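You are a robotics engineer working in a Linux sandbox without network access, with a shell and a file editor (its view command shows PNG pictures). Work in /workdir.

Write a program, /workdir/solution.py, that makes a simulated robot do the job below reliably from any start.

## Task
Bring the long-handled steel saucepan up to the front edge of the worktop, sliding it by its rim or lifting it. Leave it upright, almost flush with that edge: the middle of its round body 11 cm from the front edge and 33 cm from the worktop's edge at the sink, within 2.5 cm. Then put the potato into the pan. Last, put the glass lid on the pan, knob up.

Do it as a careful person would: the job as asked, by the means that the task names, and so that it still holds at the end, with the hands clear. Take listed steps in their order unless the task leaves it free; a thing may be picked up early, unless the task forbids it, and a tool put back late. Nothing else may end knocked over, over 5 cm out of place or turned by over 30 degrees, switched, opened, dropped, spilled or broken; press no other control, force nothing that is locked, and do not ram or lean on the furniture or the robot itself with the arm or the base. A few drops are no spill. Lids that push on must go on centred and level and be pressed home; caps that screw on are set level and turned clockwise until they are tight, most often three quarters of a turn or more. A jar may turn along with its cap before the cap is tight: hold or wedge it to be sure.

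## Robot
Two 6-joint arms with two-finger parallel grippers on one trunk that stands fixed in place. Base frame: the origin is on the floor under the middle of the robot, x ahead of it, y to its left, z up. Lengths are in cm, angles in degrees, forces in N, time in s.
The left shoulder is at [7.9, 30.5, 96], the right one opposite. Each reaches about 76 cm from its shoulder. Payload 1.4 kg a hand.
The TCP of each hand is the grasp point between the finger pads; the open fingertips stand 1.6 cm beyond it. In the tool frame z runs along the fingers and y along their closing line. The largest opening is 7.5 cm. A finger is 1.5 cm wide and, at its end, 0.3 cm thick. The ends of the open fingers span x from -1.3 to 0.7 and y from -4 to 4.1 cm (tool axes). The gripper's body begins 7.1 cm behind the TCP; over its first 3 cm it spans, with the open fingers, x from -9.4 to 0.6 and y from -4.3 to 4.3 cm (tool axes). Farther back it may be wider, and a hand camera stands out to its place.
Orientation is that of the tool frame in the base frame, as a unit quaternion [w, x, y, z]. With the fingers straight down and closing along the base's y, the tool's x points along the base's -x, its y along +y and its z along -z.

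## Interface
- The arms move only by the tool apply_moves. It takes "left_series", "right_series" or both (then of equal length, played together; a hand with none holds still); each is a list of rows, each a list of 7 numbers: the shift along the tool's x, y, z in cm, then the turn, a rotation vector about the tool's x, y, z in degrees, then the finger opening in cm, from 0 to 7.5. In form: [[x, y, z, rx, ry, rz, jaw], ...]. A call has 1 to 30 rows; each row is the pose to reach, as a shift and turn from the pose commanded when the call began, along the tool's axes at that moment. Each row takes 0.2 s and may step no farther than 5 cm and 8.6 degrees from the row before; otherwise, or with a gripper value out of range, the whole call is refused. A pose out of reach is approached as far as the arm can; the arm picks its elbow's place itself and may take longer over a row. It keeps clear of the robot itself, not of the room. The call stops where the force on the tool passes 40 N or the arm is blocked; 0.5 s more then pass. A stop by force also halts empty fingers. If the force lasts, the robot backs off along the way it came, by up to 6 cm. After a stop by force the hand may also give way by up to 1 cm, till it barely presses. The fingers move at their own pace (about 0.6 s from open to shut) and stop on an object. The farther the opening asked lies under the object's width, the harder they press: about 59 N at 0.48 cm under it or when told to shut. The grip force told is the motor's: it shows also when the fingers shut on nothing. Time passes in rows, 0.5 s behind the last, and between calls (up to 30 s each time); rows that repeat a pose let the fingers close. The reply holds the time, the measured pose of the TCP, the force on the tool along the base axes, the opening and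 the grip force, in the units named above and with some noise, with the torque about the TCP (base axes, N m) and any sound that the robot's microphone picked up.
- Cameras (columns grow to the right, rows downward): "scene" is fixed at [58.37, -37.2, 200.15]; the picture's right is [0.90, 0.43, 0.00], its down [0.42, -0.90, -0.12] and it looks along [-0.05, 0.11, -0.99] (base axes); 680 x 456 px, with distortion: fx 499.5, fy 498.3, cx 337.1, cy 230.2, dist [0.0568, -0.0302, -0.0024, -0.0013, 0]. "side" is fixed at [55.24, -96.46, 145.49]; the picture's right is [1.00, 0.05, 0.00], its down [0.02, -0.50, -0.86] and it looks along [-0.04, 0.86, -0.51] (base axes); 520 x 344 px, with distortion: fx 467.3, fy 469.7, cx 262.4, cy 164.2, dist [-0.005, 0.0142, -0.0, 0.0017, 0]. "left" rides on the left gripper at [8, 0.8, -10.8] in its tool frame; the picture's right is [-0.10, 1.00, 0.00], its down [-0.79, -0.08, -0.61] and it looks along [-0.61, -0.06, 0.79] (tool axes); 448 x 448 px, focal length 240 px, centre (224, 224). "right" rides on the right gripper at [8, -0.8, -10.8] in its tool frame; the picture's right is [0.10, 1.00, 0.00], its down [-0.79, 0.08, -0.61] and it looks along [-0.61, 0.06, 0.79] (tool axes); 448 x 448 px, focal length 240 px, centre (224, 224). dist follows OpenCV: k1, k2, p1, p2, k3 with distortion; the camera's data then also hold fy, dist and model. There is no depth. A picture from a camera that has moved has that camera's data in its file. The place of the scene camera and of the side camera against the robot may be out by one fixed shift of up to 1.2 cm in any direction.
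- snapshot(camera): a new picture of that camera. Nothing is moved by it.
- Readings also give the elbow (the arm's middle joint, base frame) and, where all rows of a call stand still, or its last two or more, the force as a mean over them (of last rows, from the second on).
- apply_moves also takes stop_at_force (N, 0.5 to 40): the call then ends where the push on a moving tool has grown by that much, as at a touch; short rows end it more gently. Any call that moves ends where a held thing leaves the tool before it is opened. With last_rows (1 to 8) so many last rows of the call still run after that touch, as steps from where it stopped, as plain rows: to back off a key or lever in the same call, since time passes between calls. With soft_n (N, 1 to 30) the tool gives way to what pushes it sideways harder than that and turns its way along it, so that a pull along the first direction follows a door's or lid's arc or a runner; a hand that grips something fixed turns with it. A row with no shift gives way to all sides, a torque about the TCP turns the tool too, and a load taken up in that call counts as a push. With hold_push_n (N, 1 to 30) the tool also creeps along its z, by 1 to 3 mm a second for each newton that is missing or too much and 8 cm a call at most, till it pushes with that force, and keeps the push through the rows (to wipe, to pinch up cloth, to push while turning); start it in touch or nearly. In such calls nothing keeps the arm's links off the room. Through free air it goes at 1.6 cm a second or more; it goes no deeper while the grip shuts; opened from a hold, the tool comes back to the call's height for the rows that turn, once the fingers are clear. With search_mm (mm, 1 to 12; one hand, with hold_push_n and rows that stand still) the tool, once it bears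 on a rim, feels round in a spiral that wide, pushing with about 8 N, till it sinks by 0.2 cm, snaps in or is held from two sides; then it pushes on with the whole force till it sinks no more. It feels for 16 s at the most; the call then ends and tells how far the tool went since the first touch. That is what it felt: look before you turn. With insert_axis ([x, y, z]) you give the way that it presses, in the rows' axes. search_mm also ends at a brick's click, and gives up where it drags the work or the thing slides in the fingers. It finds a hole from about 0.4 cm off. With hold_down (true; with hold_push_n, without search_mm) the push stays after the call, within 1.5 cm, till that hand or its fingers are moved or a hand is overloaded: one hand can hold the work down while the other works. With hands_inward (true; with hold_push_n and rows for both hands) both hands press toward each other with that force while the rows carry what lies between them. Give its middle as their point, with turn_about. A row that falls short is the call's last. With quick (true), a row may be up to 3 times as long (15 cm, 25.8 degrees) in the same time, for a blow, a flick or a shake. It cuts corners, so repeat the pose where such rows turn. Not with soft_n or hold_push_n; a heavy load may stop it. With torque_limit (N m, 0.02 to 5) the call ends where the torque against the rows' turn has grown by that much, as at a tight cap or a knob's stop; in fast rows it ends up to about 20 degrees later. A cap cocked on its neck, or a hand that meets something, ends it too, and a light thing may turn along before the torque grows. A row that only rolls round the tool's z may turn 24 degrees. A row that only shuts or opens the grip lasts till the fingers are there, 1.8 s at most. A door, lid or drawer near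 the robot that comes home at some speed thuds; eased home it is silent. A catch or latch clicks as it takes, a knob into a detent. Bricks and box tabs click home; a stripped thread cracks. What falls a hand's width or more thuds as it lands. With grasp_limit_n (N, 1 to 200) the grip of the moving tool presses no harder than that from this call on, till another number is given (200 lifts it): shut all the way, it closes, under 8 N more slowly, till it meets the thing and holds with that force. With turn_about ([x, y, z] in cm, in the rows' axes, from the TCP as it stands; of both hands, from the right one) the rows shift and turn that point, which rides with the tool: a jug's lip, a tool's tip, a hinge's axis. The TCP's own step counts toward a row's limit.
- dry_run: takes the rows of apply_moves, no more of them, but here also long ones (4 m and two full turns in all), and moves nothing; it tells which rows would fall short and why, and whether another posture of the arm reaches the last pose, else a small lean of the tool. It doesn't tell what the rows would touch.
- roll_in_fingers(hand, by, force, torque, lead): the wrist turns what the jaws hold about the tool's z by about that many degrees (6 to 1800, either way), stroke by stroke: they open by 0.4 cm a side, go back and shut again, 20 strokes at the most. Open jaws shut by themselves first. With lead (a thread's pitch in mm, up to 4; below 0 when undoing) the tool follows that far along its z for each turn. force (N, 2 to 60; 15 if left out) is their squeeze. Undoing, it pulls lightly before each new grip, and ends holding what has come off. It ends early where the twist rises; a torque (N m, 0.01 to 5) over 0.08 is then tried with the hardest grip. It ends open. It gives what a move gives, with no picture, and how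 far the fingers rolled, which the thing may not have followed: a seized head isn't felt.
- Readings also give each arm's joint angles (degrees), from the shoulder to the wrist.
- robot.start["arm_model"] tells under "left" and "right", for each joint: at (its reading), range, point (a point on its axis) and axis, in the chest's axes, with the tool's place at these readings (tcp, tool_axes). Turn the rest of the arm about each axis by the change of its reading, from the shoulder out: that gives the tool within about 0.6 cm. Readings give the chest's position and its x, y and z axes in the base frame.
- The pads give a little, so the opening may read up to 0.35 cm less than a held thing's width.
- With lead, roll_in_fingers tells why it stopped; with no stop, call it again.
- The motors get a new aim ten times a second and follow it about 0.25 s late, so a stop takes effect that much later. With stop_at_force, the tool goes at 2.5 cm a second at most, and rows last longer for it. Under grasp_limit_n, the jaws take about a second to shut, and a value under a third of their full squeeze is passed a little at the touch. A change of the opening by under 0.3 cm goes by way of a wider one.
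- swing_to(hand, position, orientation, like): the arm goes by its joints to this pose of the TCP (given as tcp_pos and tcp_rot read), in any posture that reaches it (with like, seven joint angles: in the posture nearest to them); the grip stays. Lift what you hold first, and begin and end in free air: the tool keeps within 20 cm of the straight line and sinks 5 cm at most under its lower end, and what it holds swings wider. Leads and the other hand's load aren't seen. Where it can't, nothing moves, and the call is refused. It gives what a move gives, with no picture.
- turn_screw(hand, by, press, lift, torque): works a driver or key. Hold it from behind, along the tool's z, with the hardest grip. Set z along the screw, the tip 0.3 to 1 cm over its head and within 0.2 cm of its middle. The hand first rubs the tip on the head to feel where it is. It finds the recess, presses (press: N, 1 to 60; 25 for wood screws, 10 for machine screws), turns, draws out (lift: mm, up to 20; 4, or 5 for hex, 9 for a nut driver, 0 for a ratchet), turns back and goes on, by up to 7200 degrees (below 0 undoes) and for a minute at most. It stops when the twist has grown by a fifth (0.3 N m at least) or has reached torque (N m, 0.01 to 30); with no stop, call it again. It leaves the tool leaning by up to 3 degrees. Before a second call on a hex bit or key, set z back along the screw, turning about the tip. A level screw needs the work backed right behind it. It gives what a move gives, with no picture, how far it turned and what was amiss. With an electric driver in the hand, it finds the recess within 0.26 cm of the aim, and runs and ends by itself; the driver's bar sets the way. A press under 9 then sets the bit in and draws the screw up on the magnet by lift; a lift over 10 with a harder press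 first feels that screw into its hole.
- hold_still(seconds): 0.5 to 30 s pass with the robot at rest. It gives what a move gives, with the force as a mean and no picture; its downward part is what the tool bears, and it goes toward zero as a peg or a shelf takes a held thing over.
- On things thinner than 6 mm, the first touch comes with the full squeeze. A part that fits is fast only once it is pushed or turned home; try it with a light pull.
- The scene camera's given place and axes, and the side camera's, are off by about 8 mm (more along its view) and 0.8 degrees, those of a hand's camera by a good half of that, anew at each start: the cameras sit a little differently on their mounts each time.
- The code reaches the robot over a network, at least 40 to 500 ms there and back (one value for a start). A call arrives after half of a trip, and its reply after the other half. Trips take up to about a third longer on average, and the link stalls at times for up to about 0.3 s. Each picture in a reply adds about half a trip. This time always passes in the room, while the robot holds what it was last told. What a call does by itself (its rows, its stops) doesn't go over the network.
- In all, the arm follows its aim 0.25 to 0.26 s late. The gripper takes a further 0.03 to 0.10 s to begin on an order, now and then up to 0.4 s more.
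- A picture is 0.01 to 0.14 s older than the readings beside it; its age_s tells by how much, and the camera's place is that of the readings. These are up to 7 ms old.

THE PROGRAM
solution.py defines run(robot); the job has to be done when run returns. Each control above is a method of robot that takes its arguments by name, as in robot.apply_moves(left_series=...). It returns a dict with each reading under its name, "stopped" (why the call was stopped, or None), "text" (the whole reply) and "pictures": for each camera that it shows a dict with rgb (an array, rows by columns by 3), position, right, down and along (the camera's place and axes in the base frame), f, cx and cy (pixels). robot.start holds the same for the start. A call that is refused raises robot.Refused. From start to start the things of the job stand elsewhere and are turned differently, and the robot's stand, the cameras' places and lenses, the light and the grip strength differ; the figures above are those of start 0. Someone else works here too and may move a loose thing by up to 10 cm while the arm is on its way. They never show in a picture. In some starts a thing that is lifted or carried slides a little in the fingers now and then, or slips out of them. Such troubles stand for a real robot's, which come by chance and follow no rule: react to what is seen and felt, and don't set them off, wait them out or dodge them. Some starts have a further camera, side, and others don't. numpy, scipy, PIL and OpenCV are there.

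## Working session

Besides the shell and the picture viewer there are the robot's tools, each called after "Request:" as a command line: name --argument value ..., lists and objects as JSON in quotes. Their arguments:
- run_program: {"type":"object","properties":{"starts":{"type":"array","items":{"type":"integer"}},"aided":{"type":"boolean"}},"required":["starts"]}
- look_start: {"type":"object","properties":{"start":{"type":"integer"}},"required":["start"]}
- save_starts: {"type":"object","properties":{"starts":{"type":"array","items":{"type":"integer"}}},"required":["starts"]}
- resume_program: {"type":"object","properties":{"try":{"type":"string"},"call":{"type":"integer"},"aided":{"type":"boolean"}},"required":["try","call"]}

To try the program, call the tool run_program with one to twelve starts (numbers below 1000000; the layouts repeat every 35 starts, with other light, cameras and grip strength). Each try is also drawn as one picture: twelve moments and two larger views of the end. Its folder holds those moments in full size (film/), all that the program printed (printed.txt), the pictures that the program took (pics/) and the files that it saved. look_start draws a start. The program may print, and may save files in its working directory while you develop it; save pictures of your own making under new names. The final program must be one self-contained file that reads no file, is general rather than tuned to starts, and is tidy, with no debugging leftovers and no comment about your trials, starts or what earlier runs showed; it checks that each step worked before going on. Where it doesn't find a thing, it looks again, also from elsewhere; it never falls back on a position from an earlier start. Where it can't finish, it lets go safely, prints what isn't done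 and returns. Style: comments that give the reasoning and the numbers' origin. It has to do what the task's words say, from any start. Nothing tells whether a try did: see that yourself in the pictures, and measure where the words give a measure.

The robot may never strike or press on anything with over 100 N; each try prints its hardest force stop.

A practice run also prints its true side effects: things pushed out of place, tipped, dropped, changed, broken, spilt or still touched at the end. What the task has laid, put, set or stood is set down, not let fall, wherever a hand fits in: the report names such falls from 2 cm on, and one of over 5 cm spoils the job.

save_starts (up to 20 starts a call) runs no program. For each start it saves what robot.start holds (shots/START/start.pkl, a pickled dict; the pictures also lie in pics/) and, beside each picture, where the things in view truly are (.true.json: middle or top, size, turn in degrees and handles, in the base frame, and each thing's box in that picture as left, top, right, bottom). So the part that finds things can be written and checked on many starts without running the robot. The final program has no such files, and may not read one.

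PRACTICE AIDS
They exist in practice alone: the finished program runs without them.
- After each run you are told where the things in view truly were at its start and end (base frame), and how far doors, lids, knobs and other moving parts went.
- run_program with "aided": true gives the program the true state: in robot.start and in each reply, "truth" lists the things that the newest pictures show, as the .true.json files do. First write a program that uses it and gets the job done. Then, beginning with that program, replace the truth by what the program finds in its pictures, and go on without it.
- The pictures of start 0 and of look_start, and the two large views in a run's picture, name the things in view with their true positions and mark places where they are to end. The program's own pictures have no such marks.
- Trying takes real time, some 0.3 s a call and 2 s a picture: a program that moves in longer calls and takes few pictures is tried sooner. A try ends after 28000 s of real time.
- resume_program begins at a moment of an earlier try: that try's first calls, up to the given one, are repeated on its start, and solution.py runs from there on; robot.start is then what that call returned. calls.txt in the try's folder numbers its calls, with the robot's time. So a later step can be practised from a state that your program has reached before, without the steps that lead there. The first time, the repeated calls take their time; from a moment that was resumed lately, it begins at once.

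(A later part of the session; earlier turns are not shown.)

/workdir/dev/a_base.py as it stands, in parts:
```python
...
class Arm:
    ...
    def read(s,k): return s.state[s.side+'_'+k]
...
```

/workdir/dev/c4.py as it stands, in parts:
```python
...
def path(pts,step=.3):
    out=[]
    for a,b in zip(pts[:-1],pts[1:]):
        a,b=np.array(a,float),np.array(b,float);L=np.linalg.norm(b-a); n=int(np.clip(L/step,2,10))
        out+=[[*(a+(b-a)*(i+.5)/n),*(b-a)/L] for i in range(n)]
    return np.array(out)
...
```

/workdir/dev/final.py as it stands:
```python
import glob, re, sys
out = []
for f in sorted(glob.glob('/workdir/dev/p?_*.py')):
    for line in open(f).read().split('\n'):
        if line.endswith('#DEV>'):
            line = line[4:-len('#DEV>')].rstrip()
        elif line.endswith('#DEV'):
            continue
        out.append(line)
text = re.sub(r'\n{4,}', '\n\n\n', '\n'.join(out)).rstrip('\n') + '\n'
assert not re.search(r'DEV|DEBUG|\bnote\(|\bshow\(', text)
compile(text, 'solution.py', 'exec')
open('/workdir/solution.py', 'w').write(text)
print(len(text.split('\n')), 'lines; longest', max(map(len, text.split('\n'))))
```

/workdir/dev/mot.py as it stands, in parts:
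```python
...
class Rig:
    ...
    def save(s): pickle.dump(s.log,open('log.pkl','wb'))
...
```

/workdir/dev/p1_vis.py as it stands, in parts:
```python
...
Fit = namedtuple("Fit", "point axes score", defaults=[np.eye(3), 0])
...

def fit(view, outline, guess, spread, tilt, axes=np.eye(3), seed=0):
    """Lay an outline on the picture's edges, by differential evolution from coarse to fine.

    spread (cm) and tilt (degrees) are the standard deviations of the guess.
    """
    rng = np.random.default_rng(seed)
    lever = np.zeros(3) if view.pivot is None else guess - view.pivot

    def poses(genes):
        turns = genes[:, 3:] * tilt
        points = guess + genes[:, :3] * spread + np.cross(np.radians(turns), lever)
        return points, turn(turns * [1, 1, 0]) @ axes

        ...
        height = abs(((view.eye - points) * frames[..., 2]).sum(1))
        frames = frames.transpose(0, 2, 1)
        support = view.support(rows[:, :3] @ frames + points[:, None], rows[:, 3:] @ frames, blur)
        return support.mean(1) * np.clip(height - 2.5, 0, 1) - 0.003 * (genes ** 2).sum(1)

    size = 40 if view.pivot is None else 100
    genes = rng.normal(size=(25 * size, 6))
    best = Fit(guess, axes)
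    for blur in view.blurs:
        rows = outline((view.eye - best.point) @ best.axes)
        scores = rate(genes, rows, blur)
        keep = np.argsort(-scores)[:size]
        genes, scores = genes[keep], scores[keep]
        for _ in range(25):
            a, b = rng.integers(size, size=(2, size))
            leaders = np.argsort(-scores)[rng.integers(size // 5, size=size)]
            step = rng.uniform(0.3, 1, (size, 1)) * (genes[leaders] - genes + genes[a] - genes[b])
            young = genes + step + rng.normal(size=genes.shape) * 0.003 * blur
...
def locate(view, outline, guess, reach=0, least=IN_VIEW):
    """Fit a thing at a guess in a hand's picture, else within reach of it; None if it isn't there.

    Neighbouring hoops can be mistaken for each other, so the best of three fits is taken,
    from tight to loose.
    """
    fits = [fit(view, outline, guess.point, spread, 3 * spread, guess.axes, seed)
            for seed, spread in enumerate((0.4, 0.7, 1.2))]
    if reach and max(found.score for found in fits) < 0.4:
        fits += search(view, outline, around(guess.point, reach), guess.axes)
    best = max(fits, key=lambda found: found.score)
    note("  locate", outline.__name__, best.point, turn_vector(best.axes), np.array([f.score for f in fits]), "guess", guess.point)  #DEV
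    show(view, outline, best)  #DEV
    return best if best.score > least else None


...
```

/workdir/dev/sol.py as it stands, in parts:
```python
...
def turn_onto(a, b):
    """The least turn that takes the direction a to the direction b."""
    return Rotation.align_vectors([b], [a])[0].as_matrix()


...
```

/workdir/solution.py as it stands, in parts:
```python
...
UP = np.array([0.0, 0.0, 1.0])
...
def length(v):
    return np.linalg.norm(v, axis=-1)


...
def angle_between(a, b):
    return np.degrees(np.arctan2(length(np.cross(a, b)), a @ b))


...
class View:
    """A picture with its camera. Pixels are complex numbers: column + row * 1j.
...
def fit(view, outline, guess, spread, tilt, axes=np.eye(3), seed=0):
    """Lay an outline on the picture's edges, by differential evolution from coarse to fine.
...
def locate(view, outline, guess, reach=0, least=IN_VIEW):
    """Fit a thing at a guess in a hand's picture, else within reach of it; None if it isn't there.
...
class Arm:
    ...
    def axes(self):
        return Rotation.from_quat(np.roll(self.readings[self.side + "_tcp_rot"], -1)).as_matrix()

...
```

View /workdir/runs/030_start2002/film.png

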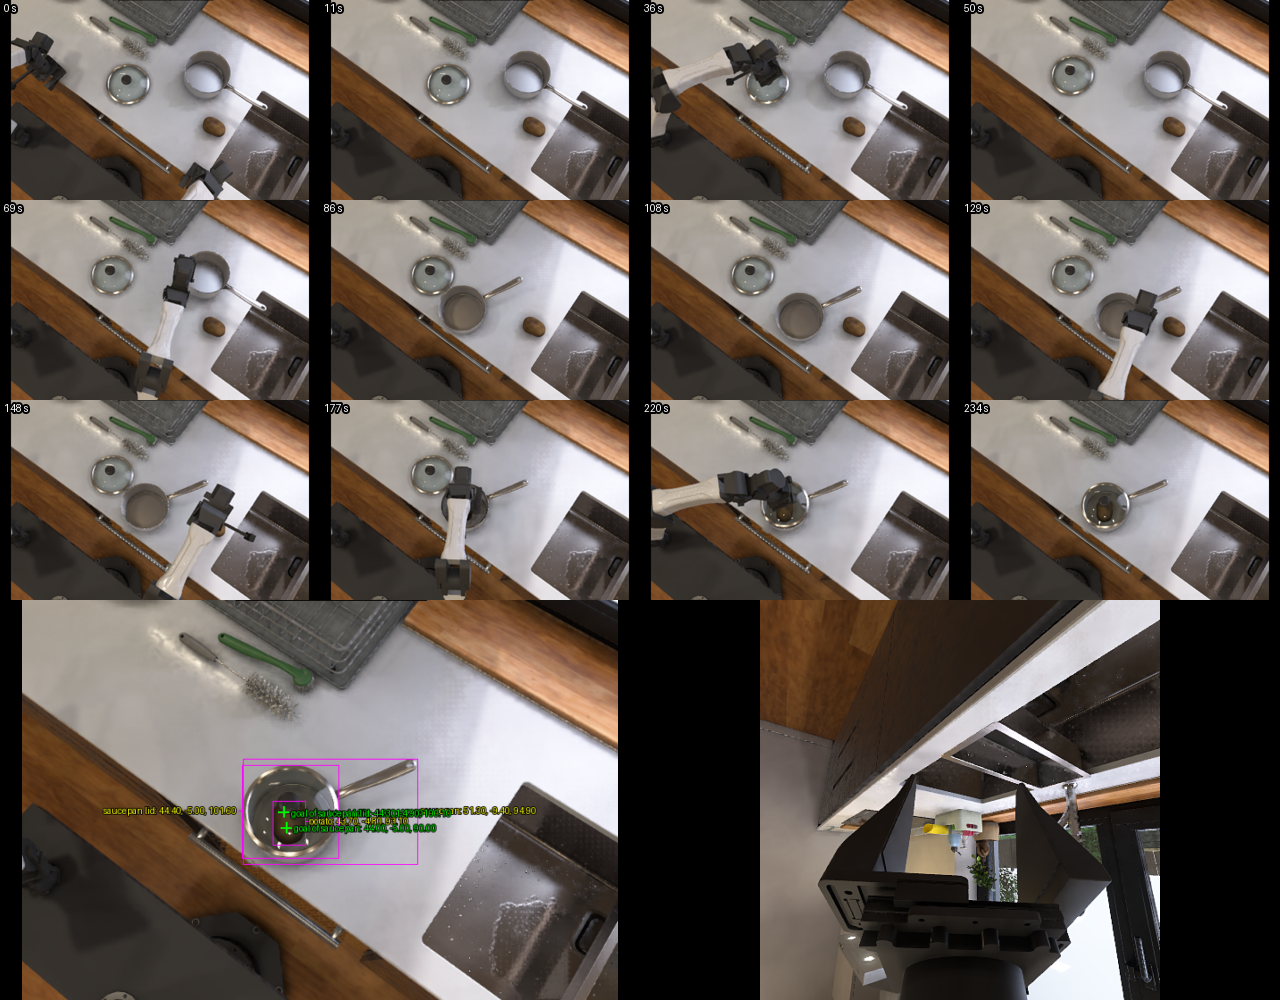

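View /workdir/runs/030_start2001/film.png

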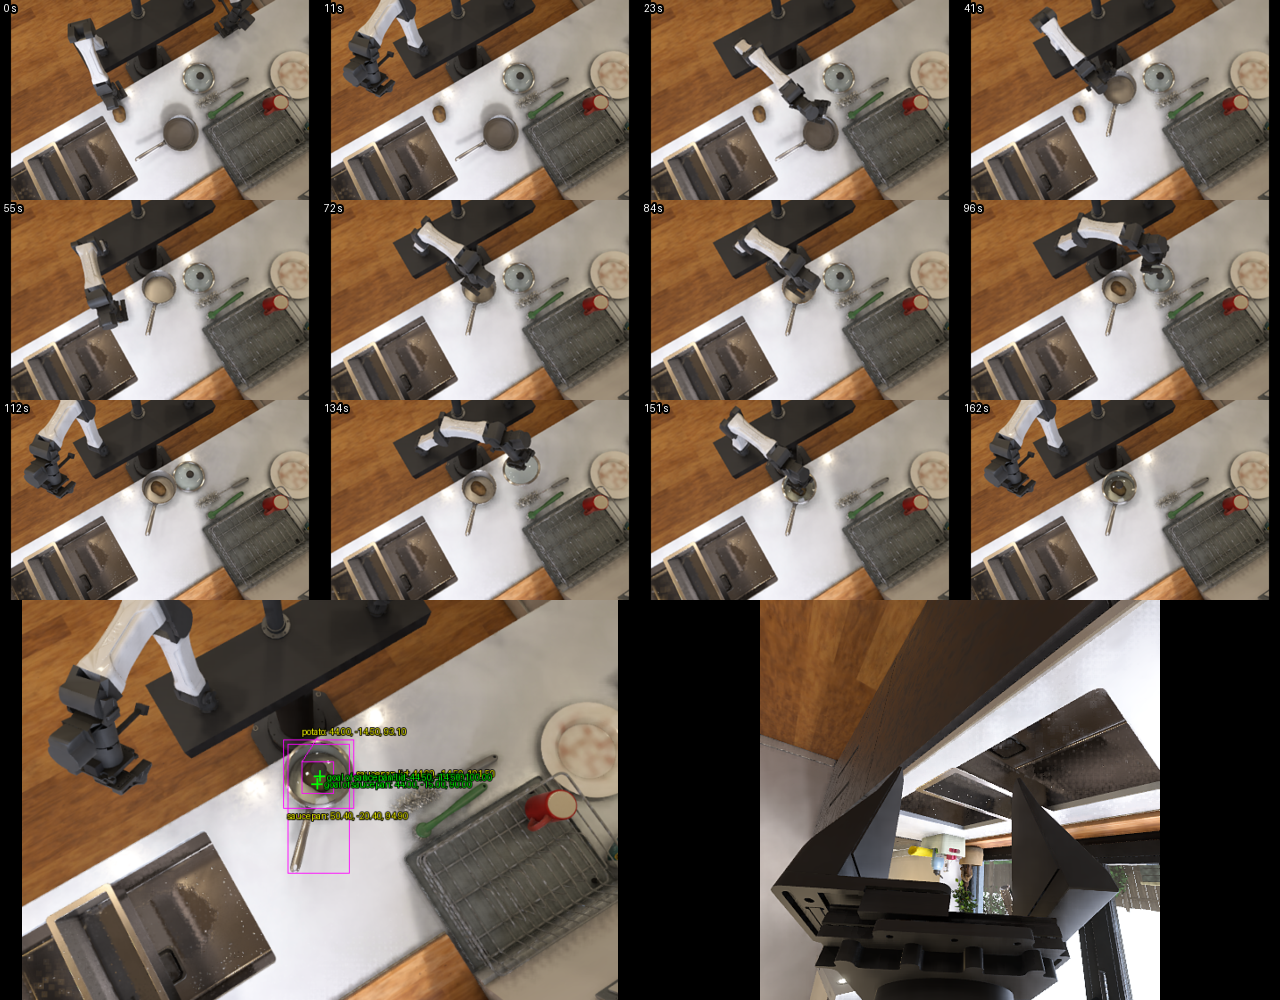

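```bash
cd /workdir/runs; python3 - <<E
from PIL import Image
fs=['030_start2008/pics/108_left.png','030_start2008/pics/119_left.png','030_start2008/pics/148_left.png','030_start2001/pics/071_right.png','030_start2001/pics/076_right.png','030_start2002/pics/071_right.png']
W=Image.new('RGB',(448*3,448*2))
for i,f in enumerate(fs): W.paste(Image.open(f).convert('RGB').resize((448,448)),(448*(i%3),448*(i//3)))
W.save('/workdir/dev/o.png')
E
```

```text
(no output)
```

View /workdir/dev/o.png

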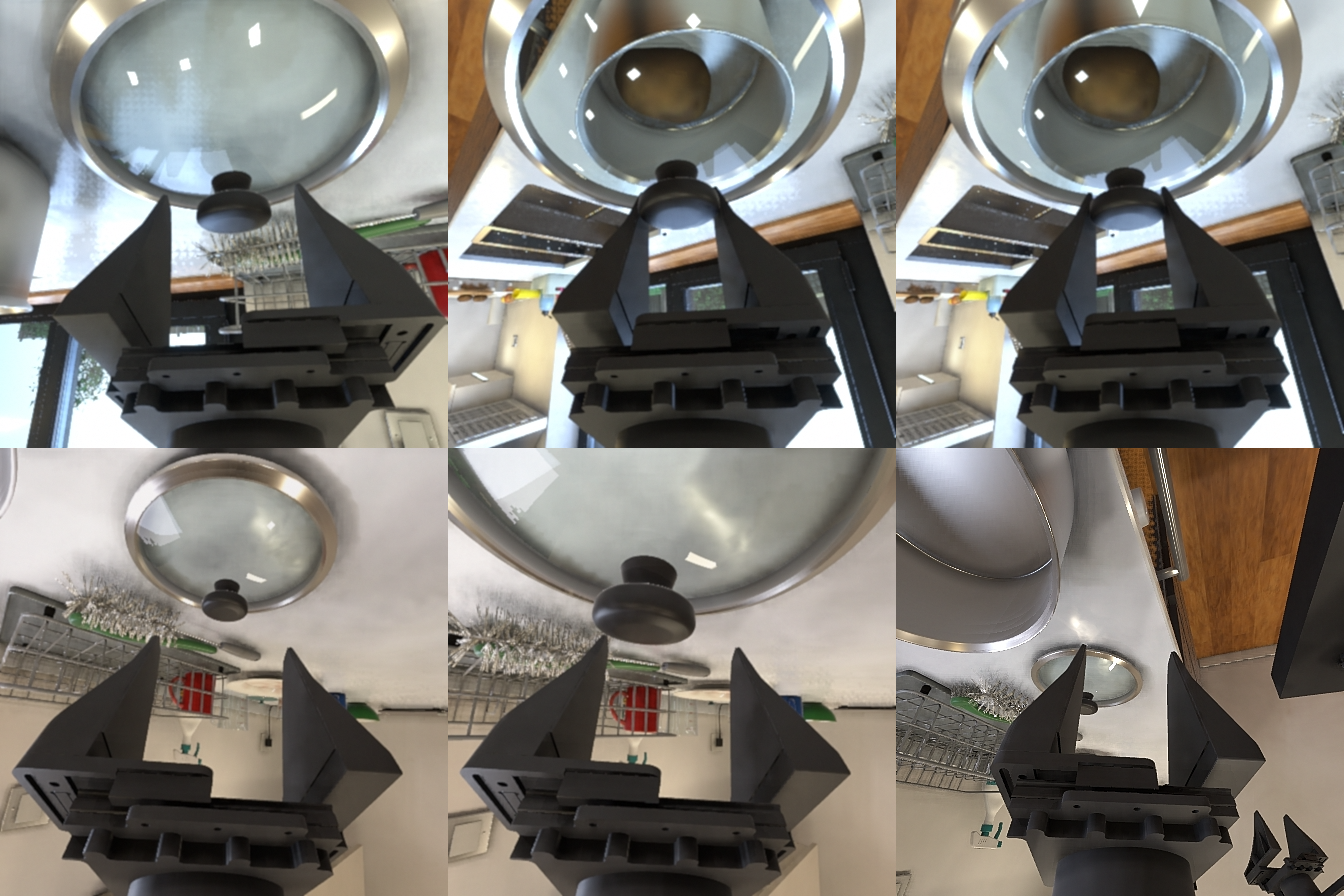

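```bash
cd /workdir; cat runs/030_start2008/pics/119_left.json; echo; cat > dev/x1.py <<'E'
import sys,json,numpy as np
sys.dont_write_bytecode=True
sys.path.insert(0,'/workdir')
from PIL import Image
import solution as S
np.set_printoptions(precision=2,suppress=True)
def load(f,side):
    j=json.load(open(f+'.json')); j['rgb']=np.array(Image.open(f+'.png').convert('RGB'))
    sg=1 if side=='left' else -1
    C=np.array([[-0.10*sg,1,0],[-0.79,-0.08*sg,-0.61],[-0.61,-0.06*sg,0.79]])
    u,_,vt=np.linalg.svd(C); C=u@vt
    A=np.array([j['right'],j['down'],j['along']])
    R=A.T@C
    p=np.array(j['position'])-R@[8,0.8*sg,-10.8]
    return S.View(j,p),p,R
d='/workdir/runs/030_start2008/pics/'
for n in ('106','108','119','140','148','151'):
    v,p,R=load(d+n+'_left','left')
    fits=[S.fit(v,S.lid_outline,p-S.KNOB_H*S.UP,sp,t,np.eye(3),seed) for sp,t in ((0.7,2),(1.2,3.6),(1.5,6)) for seed in range(3)]
    b=max(fits,key=lambda f:f.score)
    print(n,np.array([f.score for f in fits]),'knob in tool',(b.point+S.KNOB_H*b.axes[:,2]-p)@R,'axis in tool',b.axes[:,2]@R)
E
python3 dev/x1.py
```

```text
{"position": [29.81, 11.57, 113.23], "right": [0.6837, 0.7287, 0.0391], "down": [0.261, -0.2944, 0.9194], "along": [0.6815, -0.6183, -0.3916], "f": 239.8, "cx": 224.0, "cy": 224.0, "age_s": 0.045}
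106 [0.34 0.34 0.34 0.4  0.4  0.4  0.41 0.41 0.41] knob in tool [0.42 0.52 3.64] axis in tool [-0.54 -0.01 -0.84]
108 [0.39 0.39 0.39 0.39 0.39 0.39 0.39 0.39 0.4 ] knob in tool [ 0.33  0.57 -0.04] axis in tool [-0.53 -0.01 -0.85]
119 [0.36 0.22 0.22 0.2  0.2  0.2  0.22 0.22 0.22] knob in tool [ 1.17  0.46 -0.53] axis in tool [-0.48 -0.01 -0.88]
140 [0.38 0.38 0.38 0.39 0.39 0.39 0.39 0.39 0.39] knob in tool [0.51 0.58 0.09] axis in tool [-0.53 -0.   -0.84]
148 [0.38 0.39 0.38 0.39 0.39 0.39 0.39 0.39 0.39] knob in tool [0.51 0.47 0.04] axis in tool [-0.53  0.   -0.85]
151 [0.39 0.4  0.39 0.4  0.4  0.4  0.4  0.4  0.4 ] knob in tool [0.5  0.48 0.06] axis in tool [-0.53  0.   -0.85]
```

```bash
cd /workdir; cat > dev/x2.py <<'E'
exec(open('/workdir/dev/x1.py').read().split("d='/workdir")[0])
import time
d='/workdir/runs/030_start2008/pics/'
v,p,R=load(d+'119_left','left')
v.eye-=R@[0.4,0.5,0]
up=R@np.array([-0.53,-0.01,-0.85]); up/=np.linalg.norm(up)
g=S.Fit(p-S.KNOB_H*up,S.turn_onto(S.UP,up))
for blurs in ((6,3,1.5,0.7),(3,1.5,0.7)):
  v.blurs=blurs
  for sp,t in ((0.4,1.2),(0.7,2.1),(0.7,3.5),(1.2,3.6)):
    t0=time.time()
    fits=[S.fit(v,S.lid_outline,g.point,sp,t,g.axes,seed) for seed in range(12)]
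    print(blurs,sp,t,np.array([f.score for f in fits]),'%.2f s'%((time.time()-t0)/12))
    for b in (min(fits,key=lambda f:f.score),max(fits,key=lambda f:f.score)):
        print('    %.2f'%b.score,(b.point+S.KNOB_H*b.axes[:,2]-p)@R,b.axes[:,2]@R)
E
python3 dev/x2.py; ls runs/*/log.pkl | wc -l; sed -n 1,60p dev/tail.py
```

```text
(6, 3, 1.5, 0.7) 0.4 1.2 [0.19 0.32 0.19 0.19 0.19 0.32 0.19 0.19 0.19 0.34 0.29 0.19] 0.25 s
    0.19 [ 0.39 -0.09 -0.2 ] [-0.56 -0.02 -0.83]
    0.34 [ 0.77 -0.04 -0.52] [-0.49 -0.01 -0.87]
(6, 3, 1.5, 0.7) 0.7 2.1 [0.21 0.21 0.18 0.2  0.21 0.21 0.21 0.21 0.21 0.2  0.21 0.2 ] 0.23 s
    0.18 [-0.4  -0.24  0.67] [-0.62 -0.06 -0.78]
    0.21 [ 0.6  -0.03 -0.08] [-0.56 -0.01 -0.83]
(6, 3, 1.5, 0.7) 0.7 3.5 [0.2  0.19 0.2  0.21 0.2  0.21 0.2  0.2  0.19 0.21 0.2  0.2 ] 0.23 s
    0.19 [-0.57 -0.19  0.49] [-0.66 -0.02 -0.75]
    0.21 [-0.47 -0.38  0.74] [-0.63 -0.07 -0.78]
(6, 3, 1.5, 0.7) 1.2 3.6 [0.21 0.21 0.21 0.21 0.21 0.21 0.21 0.21 0.21 0.21 0.21 0.21] 0.23 s
    0.21 [-0.47 -0.38  0.74] [-0.63 -0.07 -0.78]
    0.21 [-0.47 -0.38  0.74] [-0.63 -0.07 -0.78]
(3, 1.5, 0.7) 0.4 1.2 [0.34 0.34 0.34 0.33 0.34 0.33 0.34 0.34 0.34 0.34 0.33 0.34] 0.19 s
    0.33 [ 0.75 -0.04 -0.5 ] [-0.49 -0.01 -0.87]
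    0.34 [ 0.76 -0.05 -0.52] [-0.49 -0.01 -0.87]
(3, 1.5, 0.7) 0.7 2.1 [0.36 0.36 0.36 0.36 0.36 0.36 0.36 0.36 0.36 0.36 0.36 0.36] 0.18 s
    0.36 [ 0.77 -0.04 -0.52] [-0.49 -0.01 -0.87]
    0.36 [ 0.77 -0.04 -0.53] [-0.48 -0.01 -0.88]
(3, 1.5, 0.7) 0.7 3.5 [0.21 0.37 0.36 0.37 0.2  0.37 0.36 0.2  0.36 0.37 0.36 0.37] 0.21 s
    0.20 [-0.47 -0.38  0.73] [-0.63 -0.07 -0.78]
    0.37 [ 0.77 -0.04 -0.53] [-0.48 -0.01 -0.88]
(3, 1.5, 0.7) 1.2 3.6 [0.37 0.37 0.21 0.37 0.21 0.21 0.21 0.21 0.21 0.37 0.37 0.37] 0.28 s
    0.21 [-0.42 -0.28  0.7 ] [-0.62 -0.06 -0.78]
    0.37 [ 0.77 -0.04 -0.53] [-0.48 -0.01 -0.88]
122


# ---- development harness
import pickle
np.set_printoptions(precision=2, suppress=True, linewidth=250)
_LOG = []; _OUT = []; _N = [0]
def note(*a):
    _OUT.append(" ".join(("%.2f" % x) if isinstance(x, float) else str(x) for x in a).replace("np.float64", "").replace("array", ""))
def show(view, outline, f):
    if outline is None: a = view.project(DEBUG["border"])
    else:
        M = outline((view.eye - f.point) @ f.axes); a = view.project(M[:, :3] @ f.axes.T + f.point)
    for e in _LOG[::-1]:
        if "pic" in e: e.setdefault("marks", []).append(a); break
class _Proxy:
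    def __init__(s, robot): s.r = robot; s.start = robot.start; s.Refused = robot.Refused; s.st = {k: v for k, v in robot.start.items() if k not in ("pictures", "truth")}; _LOG.append(dict(st=s.st))
    def apply_moves(s, **kw):
        rep = s.r.apply_moves(**kw); _N[0] += 1; s.st = {k: v for k, v in rep.items() if k not in ("pictures", "truth")}; _LOG.append(dict(st=s.st)); return s.st
    def snapshot(s, camera):
        rep = s.r.snapshot(camera=camera); _N[0] += 1; T = {t["name"]: t for t in rep.get("truth", [])}
        _LOG.append(dict(cam=camera, pic=rep["pictures"][camera], T=T, st=s.st, n=_N[0])); out = []
        for k, n in (("saucepan", "pan"), ("potato", "pot"), ("saucepan lid", "lid")):
            if k in T: out += [n, np.array(T[k]["centre"]) - (8.3 * unit(T[k]["yaw"]) if n == "pan" else 0), "y%d t%d" % (T[k]["yaw"], T[k]["tilt"])]
        note("#%d" % _N[0], camera, "t", s.st["time"], *out); return {"pictures": rep["pictures"]}
_run = run
def run(robot):
    try: _run(_Proxy(robot))
    finally:
        open("notes.txt", "w").write("\n".join(_OUT) + "\n"); pickle.dump(_LOG, open("log.pkl", "wb"))
```

```bash
cd /workdir; nproc; cat > dev/x3.py <<'E'
import sys,glob,pickle,numpy as np
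sys.dont_write_bytecode=True
sys.path.insert(0,'/workdir')
import solution as S, cv2
cv2.setNumThreads(1)
from scipy.spatial.transform import Rotation
from multiprocessing import Pool
np.set_printoptions(precision=2,suppress=True)
def one(f):
    L=pickle.load(open(f,'rb')); out=[]; off={}; ax={}; 
    prevw={'left':7.5,'right':7.5}
    for e in L:
        st=e['st']
        for side in ('left','right'):
            w=st[side+'_gripper_width']
            R=Rotation.from_quat(np.roll(st[side+'_tcp_rot'],-1)).as_matrix()
            if prevw[side]>7 and 3.3<w<4.4 and st[side+'_grip_force']>20: ax[side]=S.UP@R
            prevw[side]=w
        if e.get('cam') in ('left','right'):
            side=e['cam']; p=np.array(st[side+'_tcp_pos']); R=Rotation.from_quat(np.roll(st[side+'_tcp_rot'],-1)).as_matrix(); w=st[side+'_gripper_width']
            if w>7.35:
                last=(e,p,R)
                if side not in off:
                    v=S.View(e['pic'],p); fd=S.fit(v,S.finger_outline,p,0.4,0.3,R)
                    if fd.score>0.35: off[side]=(fd.point-p)@R
            elif 3<w<4.4 and side in ax:
                if last:
                    e0,p0,R0=last; v=S.View(e0['pic'],p0); v.eye-=R0@off.get(side,np.zeros(3))
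                    fd=S.locate(v,S.lid_outline,S.Fit(p0-S.KNOB_H*S.UP)); last=None
                    if fd: ax[side]=fd.axes[:,2]@R0
                v=S.View(e['pic'],p); v.eye-=R@off.get(side,np.zeros(3)); up=R@ax[side]
                g=S.Fit(p-S.KNOB_H*up,S.turn_onto(S.UP,up))
                a=S.locate(v,S.lid_outline,g,least=-1); v.blurs=v.blurs[1:]; b=S.locate(v,S.lid_outline,g,least=-1)
                out.append((f.split('/')[-2],e['n'],a.score,b.score,S.length(a.point-b.point),S.angle_between(a.axes[:,2],b.axes[:,2]),S.length(b.point-g.point)))
    return out
fs=sorted(glob.glob('/workdir/runs/0[12]*/log.pkl'))[-70:]
with Pool() as P: res=sum(P.map(one,fs,1),[])
print(len(res),'held-lid pictures; scores',np.percentile([r[2] for r in res],[0,5,25,50,75,100]))
for r in res:
    if abs(r[2]-r[3])>0.015 or r[4]>0.15 or r[2]<0.3: print('%s #%d coarse %.2f fine %.2f diff %.2f cm %.1f deg; from guess %.2f'%r)
E
OMP_NUM_THREADS=1 OPENBLAS_NUM_THREADS=1 timeout 560 python3 dev/x3.py; grep -l "level" runs/025_*/printed.txt
```

```text
2
223 held-lid pictures; scores [0.04 0.11 0.43 0.48 0.52 0.62]
018_start158 #94 coarse 0.44 fine 0.49 diff 0.04 cm 0.5 deg; from guess 0.24
023_start444 #74 coarse 0.39 fine 0.43 diff 0.00 cm 0.1 deg; from guess 0.22
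024_start456 #104 coarse 0.22 fine 0.34 diff 0.10 cm 3.0 deg; from guess 0.42
024_start456 #107 coarse 0.20 fine 0.35 diff 0.13 cm 3.8 deg; from guess 0.44
024_start464 #89 coarse 0.37 fine 0.47 diff 0.08 cm 0.8 deg; from guess 0.06
024_start464 #94 coarse 0.48 fine 0.51 diff 0.02 cm 0.4 deg; from guess 0.02
029_start421 #99 coarse 0.09 fine 0.09 diff 1.94 cm 9.5 deg; from guess 1.97
029_start421 #102 coarse 0.12 fine 0.13 diff 0.32 cm 1.7 deg; from guess 2.50
029_start421 #105 coarse 0.11 fine 0.11 diff 0.02 cm 0.1 deg; from guess 1.88
029_start421 #110 coarse 0.09 fine 0.08 diff 1.59 cm 11.4 deg; from guess 0.95
029_start428 #134 coarse 0.11 fine 0.11 diff 1.24 cm 4.4 deg; from guess 2.51
029_start428 #137 coarse 0.08 fine 0.10 diff 0.61 cm 5.5 deg; from guess 2.66
029_start428 #140 coarse 0.09 fine 0.10 diff 1.51 cm 3.8 deg; from guess 1.99
029_start428 #148 coarse 0.10 fine 0.11 diff 0.81 cm 3.5 deg; from guess 1.78
029_start429 #90 coarse 0.11 fine 0.11 diff 0.01 cm 0.1 deg; from guess 0.31
029_start429 #92 coarse 0.12 fine 0.12 diff 0.04 cm 0.2 deg; from guess 2.31
029_start429 #100 coarse 0.11 fine 0.11 diff 0.13 cm 0.2 deg; from guess 0.24
029_start461 #142 coarse 0.04 fine 0.06 diff 2.42 cm 25.3 deg; from guess 1.73
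029_start461 #145 coarse 0.07 fine 0.10 diff 0.72 cm 5.4 deg; from guess 3.15
029_start461 #148 coarse 0.05 fine 0.11 diff 0.95 cm 8.8 deg; from guess 1.79
029_start461 #156 coarse 0.08 fine 0.10 diff 2.22 cm 7.7 deg; from guess 2.60
runs/025_start1005/printed.txt
```

```bash
cd /workdir/dev; cp ../solution.py bak3/solution_run030.py; mkdir -p bak4; cp p?_*.py bak4/; python3 - <<'E'
s=open('p1_vis.py').read()
def sub(a,b):
    global s
    assert s.count(a)==1,(a,s.count(a)); s=s.replace(a,b)
sub("axes=np.eye(3), seed=0):","axes=np.eye(3), seed=0, skip=0):")
sub("""are the standard deviations of the guess.
""","""are the standard deviations of the guess; skip leaves out
    so many of the coarsest stages.
""")
sub("    for blur in view.blurs:\n","    for blur in view.blurs[skip:]:\n")
sub("""so the best of three fits is taken,
    from tight to loose.
""","""so the best of four fits is taken: three
    from tight to loose, and one without the coarsest blur, in which such hoops merge.
""")
sub("""guess.axes, seed)
            for seed, spread in enumerate((0.4, 0.7, 1.2))]""","""guess.axes, seed, skip)
            for seed, (spread, skip) in enumerate([(0.4, 0), (0.7, 0), (1.2, 0), (0.7, 1)])]""")
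open('p1_vis.py','w').write(s)
E
python3 final.py; diff bak3/solution_run030.py ../solution.py; cat > x4.py <<'E'
exec(open('/workdir/dev/x2.py').read().split("for blurs")[0])
print(S.locate(v,S.lid_outline,g).score)
E
python3 x4.py
```

```text
1235 lines; longest 104
231c231
< def fit(view, outline, guess, spread, tilt, axes=np.eye(3), seed=0):
---
> def fit(view, outline, guess, spread, tilt, axes=np.eye(3), seed=0, skip=0):
234c234,235
<     spread (cm) and tilt (degrees) are the standard deviations of the guess.
---
>     spread (cm) and tilt (degrees) are the standard deviations of the guess; skip leaves out
>     so many of the coarsest stages.
256c257
<     for blur in view.blurs:
---
>     for blur in view.blurs[skip:]:
291,292c292,293
<     Neighbouring hoops can be mistaken for each other, so the best of three fits is taken,
<     from tight to loose.
---
>     Neighbouring hoops can be mistaken for each other, so the best of four fits is taken: three
>     from tight to loose, and one without the coarsest blur, in which such hoops merge.
294,295c295,296
<     fits = [fit(view, outline, guess.point, spread, 3 * spread, guess.axes, seed)
<             for seed, spread in enumerate((0.4, 0.7, 1.2))]
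---
>     fits = [fit(view, outline, guess.point, spread, 3 * spread, guess.axes, seed, skip)
>             for seed, (spread, skip) in enumerate([(0.4, 0), (0.7, 0), (1.2, 0), (0.7, 1)])]
0.36181553586155113
```

Request:
run_program --starts '[2012,2013,2014,2015,2016,2017,2018,2019,2020,2021,2022,2023]' --aided false

```text
start 2012: the program ran to its end; ended at 169 s after 88 calls; force stops 0; side effects: none; picture: runs/031_start2012/film.png
truly, at the start (base frame, cm): saucepan middle [66.6, -20.7, 94.9], turned -90.0 degrees; long worktop top [47.0, 37.0, 90.0], turned -90.0 degrees; potato middle [39.6, -30.3, 92.6], turned 98.0 degrees; saucepan lid middle [50.0, 18.0, 92.9], turned -90.0 degrees; dishwasher start button middle [35.4, -28.5, 79.1], slid to -0.0 (shut 0.0, open 0.2); bottle brush middle [63.5, 25.0, 93.2], turned -92.0 degrees; dishwasher power button middle [35.4, 5.1, 79.1], slid to -0.0 (shut 0.0, open 0.2); dishwasher program dial middle [34.5, -0.7, 79.7], turned to 0.0 degrees (shut 0.0, open 240.0); dish brush middle [70.5, 22.0, 92.0], turned -86.0 degrees
truly, at the end (base frame, cm): saucepan middle [48.7, -11.3, 94.9], turned -58.0 degrees; potato middle [44.6, -4.0, 93.1], turned 41.0 degrees; saucepan lid middle [44.3, -4.3, 101.5], turned -117.0 degrees
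truly, parts that move: dishwasher start button slides from 0 (shut) to 2 (open) mm: -0 at the start, -0 to -0 on the way, -0 at the end; dishwasher power button slides from 0 (shut) to 2 (open) mm: -0 at the start, -0 to -0 on the way, -0 at the end; dishwasher program dial turns from 0 (shut) to 240 (open) degrees: 0 at the start, 0 to 0 on the way, 0 at the end; cutlery drawer slides from 0 (shut) to 460 (open) mm: 0 at the start, 0 to 0 on the way, 0 at the end
Done: the pan stands at the front edge, with the potato in it and the lid on.

start 2013: the program ran to its end; ended at 139 s after 93 calls; force stops 0; side effects: none; picture: runs/031_start2013/film.png
truly, at the start (base frame, cm): saucepan middle [73.3, -28.8, 94.9], turned -90.0 degrees; long worktop top [52.0, 27.0, 90.0], turned -90.0 degrees; potato middle [51.9, -36.8, 92.6], turned -178.0 degrees; saucepan lid middle [53.9, 4.4, 92.9], turned 4.0 degrees; dishwasher program dial middle [39.5, -10.8, 79.7], turned to 0.0 degrees (shut 0.0, open 240.0); dishwasher power button middle [40.4, -5.0, 79.1], slid to -0.0 (shut 0.0, open 0.2); cutlery drawer middle [58.2, 45.5, 72.7], slid to 0.0 (shut 0.0, open 46.0); bottle brush middle [68.5, 15.0, 93.2], turned -92.0 degrees
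truly, at the end (base frame, cm): saucepan middle [56.3, -19.6, 94.9], turned -34.0 degrees; long worktop top [52.0, 27.0, 90.0], turned -90.0 degrees; potato middle [49.8, -15.0, 93.1], turned -155.0 degrees; saucepan lid middle [49.5, -15.1, 101.5], turned 3.0 degrees
truly, parts that move: dishwasher program dial turns from 0 (shut) to 240 (open) degrees: 0 at the start, 0 to 0 on the way, 0 at the end; dishwasher power button slides from 0 (shut) to 2 (open) mm: -0 at the start, -0 to -0 on the way, -0 at the end; cutlery drawer slides from 0 (shut) to 460 (open) mm: 0 at the start, 0 to 0 on the way, 0 at the end
Done: the pan stands at the front edge, with the potato in it and the lid on.

start 2014: the program ran to its end; ended at 190 s after 109 calls; force stops 0; side effects: none; picture: runs/031_start2014/film.png
truly, at the start (base frame, cm): saucepan middle [67.5, -15.8, 94.9], turned -90.0 degrees; long worktop top [47.0, 42.0, 90.0], turned -90.0 degrees; potato middle [51.5, -25.7, 92.6], turned -140.0 degrees; saucepan lid middle [48.7, 22.7, 92.9], turned -94.0 degrees; dishwasher start button middle [35.4, -23.6, 79.1], slid to -0.0 (shut 0.0, open 0.2); bottle brush middle [63.5, 30.0, 93.2], turned -92.0 degrees; dishwasher program dial middle [34.5, 4.3, 79.7], turned to 0.0 degrees (shut 0.0, open 240.0); cutlery drawer middle [53.2, 60.5, 72.7], slid to 0.0 (shut 0.0, open 46.0); dish brush middle [70.5, 27.0, 92.0], turned -86.0 degrees
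truly, at the end (base frame, cm): saucepan middle [51.5, -4.2, 94.9], turned -29.0 degrees; long worktop top [47.0, 42.0, 90.0], turned -90.0 degrees; potato middle [44.7, 0.2, 93.1], turned -140.0 degrees; saucepan lid middle [44.3, -0.2, 101.6], turned -122.0 degrees
truly, parts that move: dishwasher start button slides from 0 (shut) to 2 (open) mm: -0 at the start, -0 to -0 on the way, -0 at the end; dishwasher program dial turns from 0 (shut) to 240 (open) degrees: 0 at the start, 0 to 0 on the way, 0 at the end; cutlery drawer slides from 0 (shut) to 460 (open) mm: 0 at the start, 0 to 0 on the way, 0 at the end; dishwasher power button slides from 0 (shut) to 2 (open) mm: -0 at the start, -0 to -0 on the way, -0 at the end
Looking again: the pan is not where it was
Done: the pan stands at the front edge, with the potato in it and the lid on.

start 2015: the program ran to its end; ended at 129 s after 77 calls; force stops 0; side effects: none; picture: runs/031_start2015/film.png
truly, at the start (base frame, cm): saucepan middle [67.9, -18.3, 94.9], turned -90.0 degrees; potato middle [47.5, -26.3, 92.6], turned 64.0 degrees; saucepan lid middle [48.2, 23.7, 92.9], turned -169.0 degrees; dishwasher start button middle [35.4, -23.6, 79.1], slid to -0.0 (shut 0.0, open 0.2); dishwasher program dial middle [34.5, 4.3, 79.7], turned to 0.0 degrees (shut 0.0, open 240.0); bottle brush middle [63.5, 30.0, 93.2], turned -92.0 degrees; cutlery drawer middle [53.2, 60.5, 72.7], slid to 0.0 (shut 0.0, open 46.0); dish brush middle [70.5, 27.0, 92.0], turned -86.0 degrees
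truly, at the end (base frame, cm): saucepan middle [49.7, -5.6, 94.9], turned -44.0 degrees; long worktop top [47.0, 42.0, 90.0], turned -90.0 degrees; potato middle [43.5, -0.1, 93.1], turned 46.0 degrees; saucepan lid middle [43.8, 0.1, 101.5], turned 163.0 degrees
truly, parts that move: dishwasher start button slides from 0 (shut) to 2 (open) mm: -0 at the start, -0 to -0 on the way, -0 at the end; dishwasher program dial turns from 0 (shut) to 240 (open) degrees: 0 at the start, 0 to 0 on the way, 0 at the end; cutlery drawer slides from 0 (shut) to 460 (open) mm: 0 at the start, 0 to 0 on the way, 0 at the end
Done: the pan stands at the front edge, with the potato in it and the lid on.

start 2016: the program ran to its end; ended at 186 s after 105 calls; force stops 0; side effects: none; picture: runs/031_start2016/film.png
truly, at the start (base frame, cm): saucepan middle [68.9, -11.8, 94.9], turned -90.0 degrees; long worktop top [52.0, 47.0, 90.0], turned -90.0 degrees; potato middle [49.4, -22.6, 92.6], turned 178.0 degrees; saucepan lid middle [53.0, 22.7, 92.9], turned 78.0 degrees; dishwasher power button middle [40.4, 15.1, 79.1], slid to -0.0 (shut 0.0, open 0.2); dishwasher program dial middle [39.5, 9.3, 79.7], turned to 0.0 degrees (shut 0.0, open 240.0); bottle brush middle [68.5, 35.0, 93.2], turned -92.0 degrees
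truly, at the end (base frame, cm): saucepan middle [53.9, -1.0, 94.9], turned -46.0 degrees; long worktop top [52.0, 47.0, 90.0], turned -90.0 degrees; potato middle [48.8, 5.5, 93.1], turned -135.0 degrees; saucepan lid middle [48.1, 5.0, 101.5], turned 47.0 degrees
truly, parts that move: dishwasher power button slides from 0 (shut) to 2 (open) mm: -0 at the start, -0 to -0 on the way, -0 at the end; dishwasher program dial turns from 0 (shut) to 240 (open) degrees: 0 at the start, 0 to 0 on the way, 0 at the end; cutlery drawer slides from 0 (shut) to 460 (open) mm: 0 at the start, 0 to 0 on the way, 0 at the end; dishwasher start button slides from 0 (shut) to 2 (open) mm: -0 at the start, -0 to -0 on the way, -0 at the end
Looking again: the lid is not where it was
Done: the pan stands at the front edge, with the potato in it and the lid on.

start 2017: the program ran to its end; ended at 191 s after 97 calls; force stops 0; side effects: none; picture: runs/031_start2017/film.png
truly, at the start (base frame, cm): saucepan middle [68.9, -26.6, 94.9], turned -90.0 degrees; long worktop top [47.0, 27.0, 90.0], turned -90.0 degrees; potato middle [52.8, -43.4, 92.6], turned 2.0 degrees; saucepan lid middle [48.5, 3.2, 92.9], turned 81.0 degrees; dishwasher start button middle [35.4, -38.6, 79.1], slid to -0.0 (shut 0.0, open 0.2); dishwasher program dial middle [34.5, -10.8, 79.7], turned to 0.0 degrees (shut 0.0, open 240.0); cutlery drawer middle [53.2, 45.5, 72.7], slid to 0.0 (shut 0.0, open 46.0); bottle brush middle [63.5, 15.0, 93.2], turned -92.0 degrees
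truly, at the end (base frame, cm): saucepan middle [51.1, -19.7, 94.9], turned -36.0 degrees; long worktop top [47.0, 27.0, 90.0], turned -90.0 degrees; potato middle [43.7, -15.5, 93.1], turned 22.0 degrees; saucepan lid middle [44.5, -14.8, 101.5], turned 52.0 degrees
truly, parts that move: dishwasher start button slides from 0 (shut) to 2 (open) mm: -0 at the start, -0 to -0 on the way, -0 at the end; dishwasher program dial turns from 0 (shut) to 240 (open) degrees: 0 at the start, 0 to 0 on the way, 0 at the end; cutlery drawer slides from 0 (shut) to 460 (open) mm: 0 at the start, 0 to 0 on the way, 0 at the end
Looking again: the lid is not where it was
Done: the pan stands at the front edge, with the potato in it and the lid on.

start 2018: the program ran to its end; ended at 145 s after 89 calls; force stops 0; side effects: none; picture: runs/031_start2018/film.png
truly, at the start (base frame, cm): saucepan middle [68.7, -34.3, 94.9], turned -90.0 degrees; long worktop top [47.0, 22.0, 90.0], turned -90.0 degrees; potato middle [38.7, -46.9, 92.6], turned -125.0 degrees; saucepan lid middle [49.0, 5.4, 92.9], turned -3.0 degrees; dishwasher start button middle [35.4, -43.5, 79.1], slid to -0.0 (shut 0.0, open 0.2); bottle brush middle [63.5, 10.0, 93.2], turned -92.0 degrees; dishwasher program dial middle [34.5, -15.7, 79.7], turned to 0.0 degrees (shut 0.0, open 240.0); cutlery drawer middle [53.2, 40.5, 72.7], slid to 0.0 (shut 0.0, open 46.0); dishwasher power button middle [35.4, -9.9, 79.1], slid to -0.0 (shut 0.0, open 0.2)
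truly, at the end (base frame, cm): saucepan middle [49.1, -26.2, 94.9], turned -59.0 degrees; long worktop top [47.0, 22.0, 90.0], turned -90.0 degrees; potato middle [44.3, -19.2, 93.1], turned 16.0 degrees; saucepan lid middle [45.0, -19.1, 101.5], turned -27.0 degrees
truly, parts that move: dishwasher start button slides from 0 (shut) to 2 (open) mm: -0 at the start, -0 to -0 on the way, -0 at the end; dishwasher program dial turns from 0 (shut) to 240 (open) degrees: 0 at the start, 0 to 0 on the way, 0 at the end; cutlery drawer slides from 0 (shut) to 460 (open) mm: 0 at the start, 0 to 0 on the way, 0 at the end; dishwasher power button slides from 0 (shut) to 2 (open) mm: -0 at the start, -0 to -0 on the way, -0 at the end
Done: the pan stands at the front edge, with the potato in it and the lid on.

start 2019: the program ran to its end; ended at 154 s after 96 calls; force stops 0; side effects: none; picture: runs/031_start2019/film.png
truly, at the start (base frame, cm): saucepan middle [66.5, -27.1, 94.9], turned -90.0 degrees; long worktop top [42.0, 27.0, 90.0], turned -90.0 degrees; potato middle [47.2, -42.9, 92.6], turned -139.0 degrees; saucepan lid middle [45.0, 8.0, 92.9], turned -90.0 degrees; dishwasher start button middle [30.4, -38.6, 79.1], slid to -0.0 (shut 0.0, open 0.2); bottle brush middle [58.5, 15.0, 93.2], turned -92.0 degrees; cutlery drawer middle [48.2, 45.5, 72.7], slid to 0.0 (shut 0.0, open 46.0); dish brush middle [65.5, 12.0, 92.0], turned -86.0 degrees; dishwasher program dial middle [29.5, -10.8, 79.7], turned to 0.0 degrees (shut 0.0, open 240.0)
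truly, at the end (base frame, cm): saucepan middle [47.3, -18.6, 94.9], turned -30.0 degrees; long worktop top [42.0, 27.0, 90.0], turned -90.0 degrees; potato middle [40.5, -14.4, 93.1], turned -150.0 degrees; saucepan lid middle [40.2, -14.4, 101.5], turned -116.0 degrees
truly, parts that move: dishwasher start button slides from 0 (shut) to 2 (open) mm: -0 at the start, -0 to -0 on the way, -0 at the end; cutlery drawer slides from 0 (shut) to 460 (open) mm: 0 at the start, 0 to 0 on the way, 0 at the end; dishwasher program dial turns from 0 (shut) to 240 (open) degrees: 0 at the start, 0 to 0 on the way, 0 at the end
Looking again: the lid is not where it was
Done: the pan stands at the front edge, with the potato in it and the lid on.

start 2020: the program ran to its end; ended at 154 s after 84 calls; force stops 0; side effects: none; picture: runs/031_start2020/film.png
truly, at the start (base frame, cm): saucepan middle [62.8, -25.2, 94.9], turned -90.0 degrees; long worktop top [47.0, 27.0, 90.0], turned -90.0 degrees; potato middle [44.8, -44.0, 92.6], turned -179.0 degrees; saucepan lid middle [48.3, 10.0, 92.9], turned 180.0 degrees; dishwasher start button middle [35.4, -38.6, 79.1], slid to -0.0 (shut 0.0, open 0.2); dishwasher program dial middle [34.5, -10.8, 79.7], turned to 0.0 degrees (shut 0.0, open 240.0); cutlery drawer middle [53.2, 45.5, 72.7], slid to 0.0 (shut 0.0, open 46.0); bottle brush middle [63.5, 15.0, 93.2], turned -92.0 degrees
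truly, at the end (base frame, cm): saucepan middle [51.0, -20.0, 94.9], turned -40.0 degrees; long worktop top [47.0, 27.0, 90.0], turned -90.0 degrees; potato middle [44.6, -14.5, 93.1], turned -153.0 degrees; saucepan lid middle [44.7, -14.7, 101.6], turned 154.0 degrees
truly, parts that move: dishwasher start button slides from 0 (shut) to 2 (open) mm: -0 at the start, -0 to -0 on the way, -0 at the end; dishwasher program dial turns from 0 (shut) to 240 (open) degrees: 0 at the start, 0 to 0 on the way, 0 at the end; cutlery drawer slides from 0 (shut) to 460 (open) mm: 0 at the start, 0 to 0 on the way, 0 at the end
Done: the pan stands at the front edge, with the potato in it and the lid on.

start 2021: the program ran to its end; ended at 166 s after 105 calls; force stops 0; side effects: none; picture: runs/031_start2021/film.png
truly, at the start (base frame, cm): saucepan middle [70.7, -34.4, 94.9], turned -90.0 degrees; long worktop top [47.0, 27.0, 90.0], turned -90.0 degrees; potato middle [52.6, -43.9, 92.6], turned -116.0 degrees; saucepan lid middle [50.0, 8.0, 92.9], turned -90.0 degrees; dishwasher start button middle [35.4, -38.6, 79.1], slid to -0.0 (shut 0.0, open 0.2); dishwasher program dial middle [34.5, -10.8, 79.7], turned to 0.0 degrees (shut 0.0, open 240.0); cutlery drawer middle [53.2, 45.5, 72.7], slid to 0.0 (shut 0.0, open 46.0); bottle brush middle [63.5, 15.0, 93.2], turned -92.0 degrees
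truly, at the end (base frame, cm): saucepan middle [50.4, -19.2, 94.9], turned -42.0 degrees; long worktop top [47.0, 27.0, 90.0], turned -90.0 degrees; potato middle [44.5, -14.1, 93.1], turned 24.0 degrees; saucepan lid middle [44.3, -13.5, 101.6], turned -119.0 degrees
truly, parts that move: dishwasher start button slides from 0 (shut) to 2 (open) mm: -0 at the start, -0 to -0 on the way, -0 at the end; dishwasher program dial turns from 0 (shut) to 240 (open) degrees: 0 at the start, 0 to 0 on the way, 0 at the end; cutlery drawer slides from 0 (shut) to 460 (open) mm: 0 at the start, 0 to 0 on the way, 0 at the end
Looking again: the lid is not where it was
Done: the pan stands at the front edge, with the potato in it and the lid on.

start 2022: the program ran to its end; ended at 167 s after 100 calls; force stops 0; side effects: none; picture: runs/031_start2022/film.png
truly, at the start (base frame, cm): saucepan middle [64.7, 5.1, 94.9], turned -90.0 degrees; long worktop top [42.0, 57.0, 90.0], turned -90.0 degrees; potato middle [41.0, -14.7, 92.6], turned -14.0 degrees; saucepan lid middle [44.0, 44.0, 92.9], turned 5.0 degrees; colander tray middle [55.5, -55.5, 85.2], turned -90.0 degrees; dishwasher power button middle [30.4, 25.0, 79.1], slid to -0.0 (shut 0.0, open 0.2); dishwasher program dial middle [29.5, 19.3, 79.7], turned to 0.0 degrees (shut 0.0, open 240.0); bottle brush middle [58.5, 45.0, 93.2], turned -92.0 degrees; waste cover middle [62.2, -54.2, 67.6], turned -90.0 degrees; dish brush middle [65.5, 42.0, 92.0], turned -86.0 degrees
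truly, at the end (base frame, cm): saucepan middle [45.2, 7.9, 94.9], turned -51.0 degrees; long worktop top [42.0, 57.0, 90.0], turned -90.0 degrees; potato middle [41.8, 14.1, 93.1], turned -14.0 degrees; saucepan lid middle [39.9, 14.4, 101.5], turned -43.0 degrees; colander tray middle [55.5, -55.5, 85.2], turned -90.0 degrees; bottle brush middle [58.5, 45.0, 93.2], turned -92.0 degrees
truly, parts that move: dishwasher power button slides from 0 (shut) to 2 (open) mm: -0 at the start, -0 to -0 on the way, -0 at the end; dishwasher program dial turns from 0 (shut) to 240 (open) degrees: 0 at the start, 0 to 0 on the way, 0 at the end; tap spout turns from 0 (shut) to 50 (open) degrees: 0 at the start, 0 to 0 on the way, 0 at the end; dishwasher start button slides from 0 (shut) to 2 (open) mm: -0 at the start, -0 to -0 on the way, -0 at the end
Done: the pan stands at the front edge, with the potato in it and the lid on.

start 2023: the program ran to its end; ended at 133 s after 79 calls; force stops 0; side effects: none; picture: runs/031_start2023/film.png
truly, at the start (base frame, cm): saucepan middle [60.2, -8.8, 94.9], turned -90.0 degrees; long worktop top [47.0, 42.0, 90.0], turned -90.0 degrees; potato middle [40.3, -23.5, 92.6], turned 32.0 degrees; saucepan lid middle [47.8, 22.4, 92.9], turned 175.0 degrees; dishwasher start button middle [35.4, -23.6, 79.1], slid to -0.0 (shut 0.0, open 0.2); bottle brush middle [63.5, 30.0, 93.2], turned -92.0 degrees; cutlery drawer middle [53.2, 60.5, 72.7], slid to 0.0 (shut 0.0, open 46.0); dish brush middle [70.5, 27.0, 92.0], turned -86.0 degrees
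truly, at the end (base frame, cm): saucepan middle [48.4, -6.8, 94.9], turned -60.0 degrees; long worktop top [47.0, 42.0, 90.0], turned -90.0 degrees; potato middle [44.5, 0.6, 93.1], turned 43.0 degrees; saucepan lid middle [44.3, 0.3, 101.6], turned 148.0 degrees
truly, parts that move: dishwasher start button slides from 0 (shut) to 2 (open) mm: -0 at the start, -0 to -0 on the way, -0 at the end; cutlery drawer slides from 0 (shut) to 460 (open) mm: 0 at the start, 0 to 0 on the way, 0 at the end; dishwasher program dial turns from 0 (shut) to 240 (open) degrees: 0 at the start, 0 to 0 on the way, 0 at the end
Done: the pan stands at the front edge, with the potato in it and the lid on.
```

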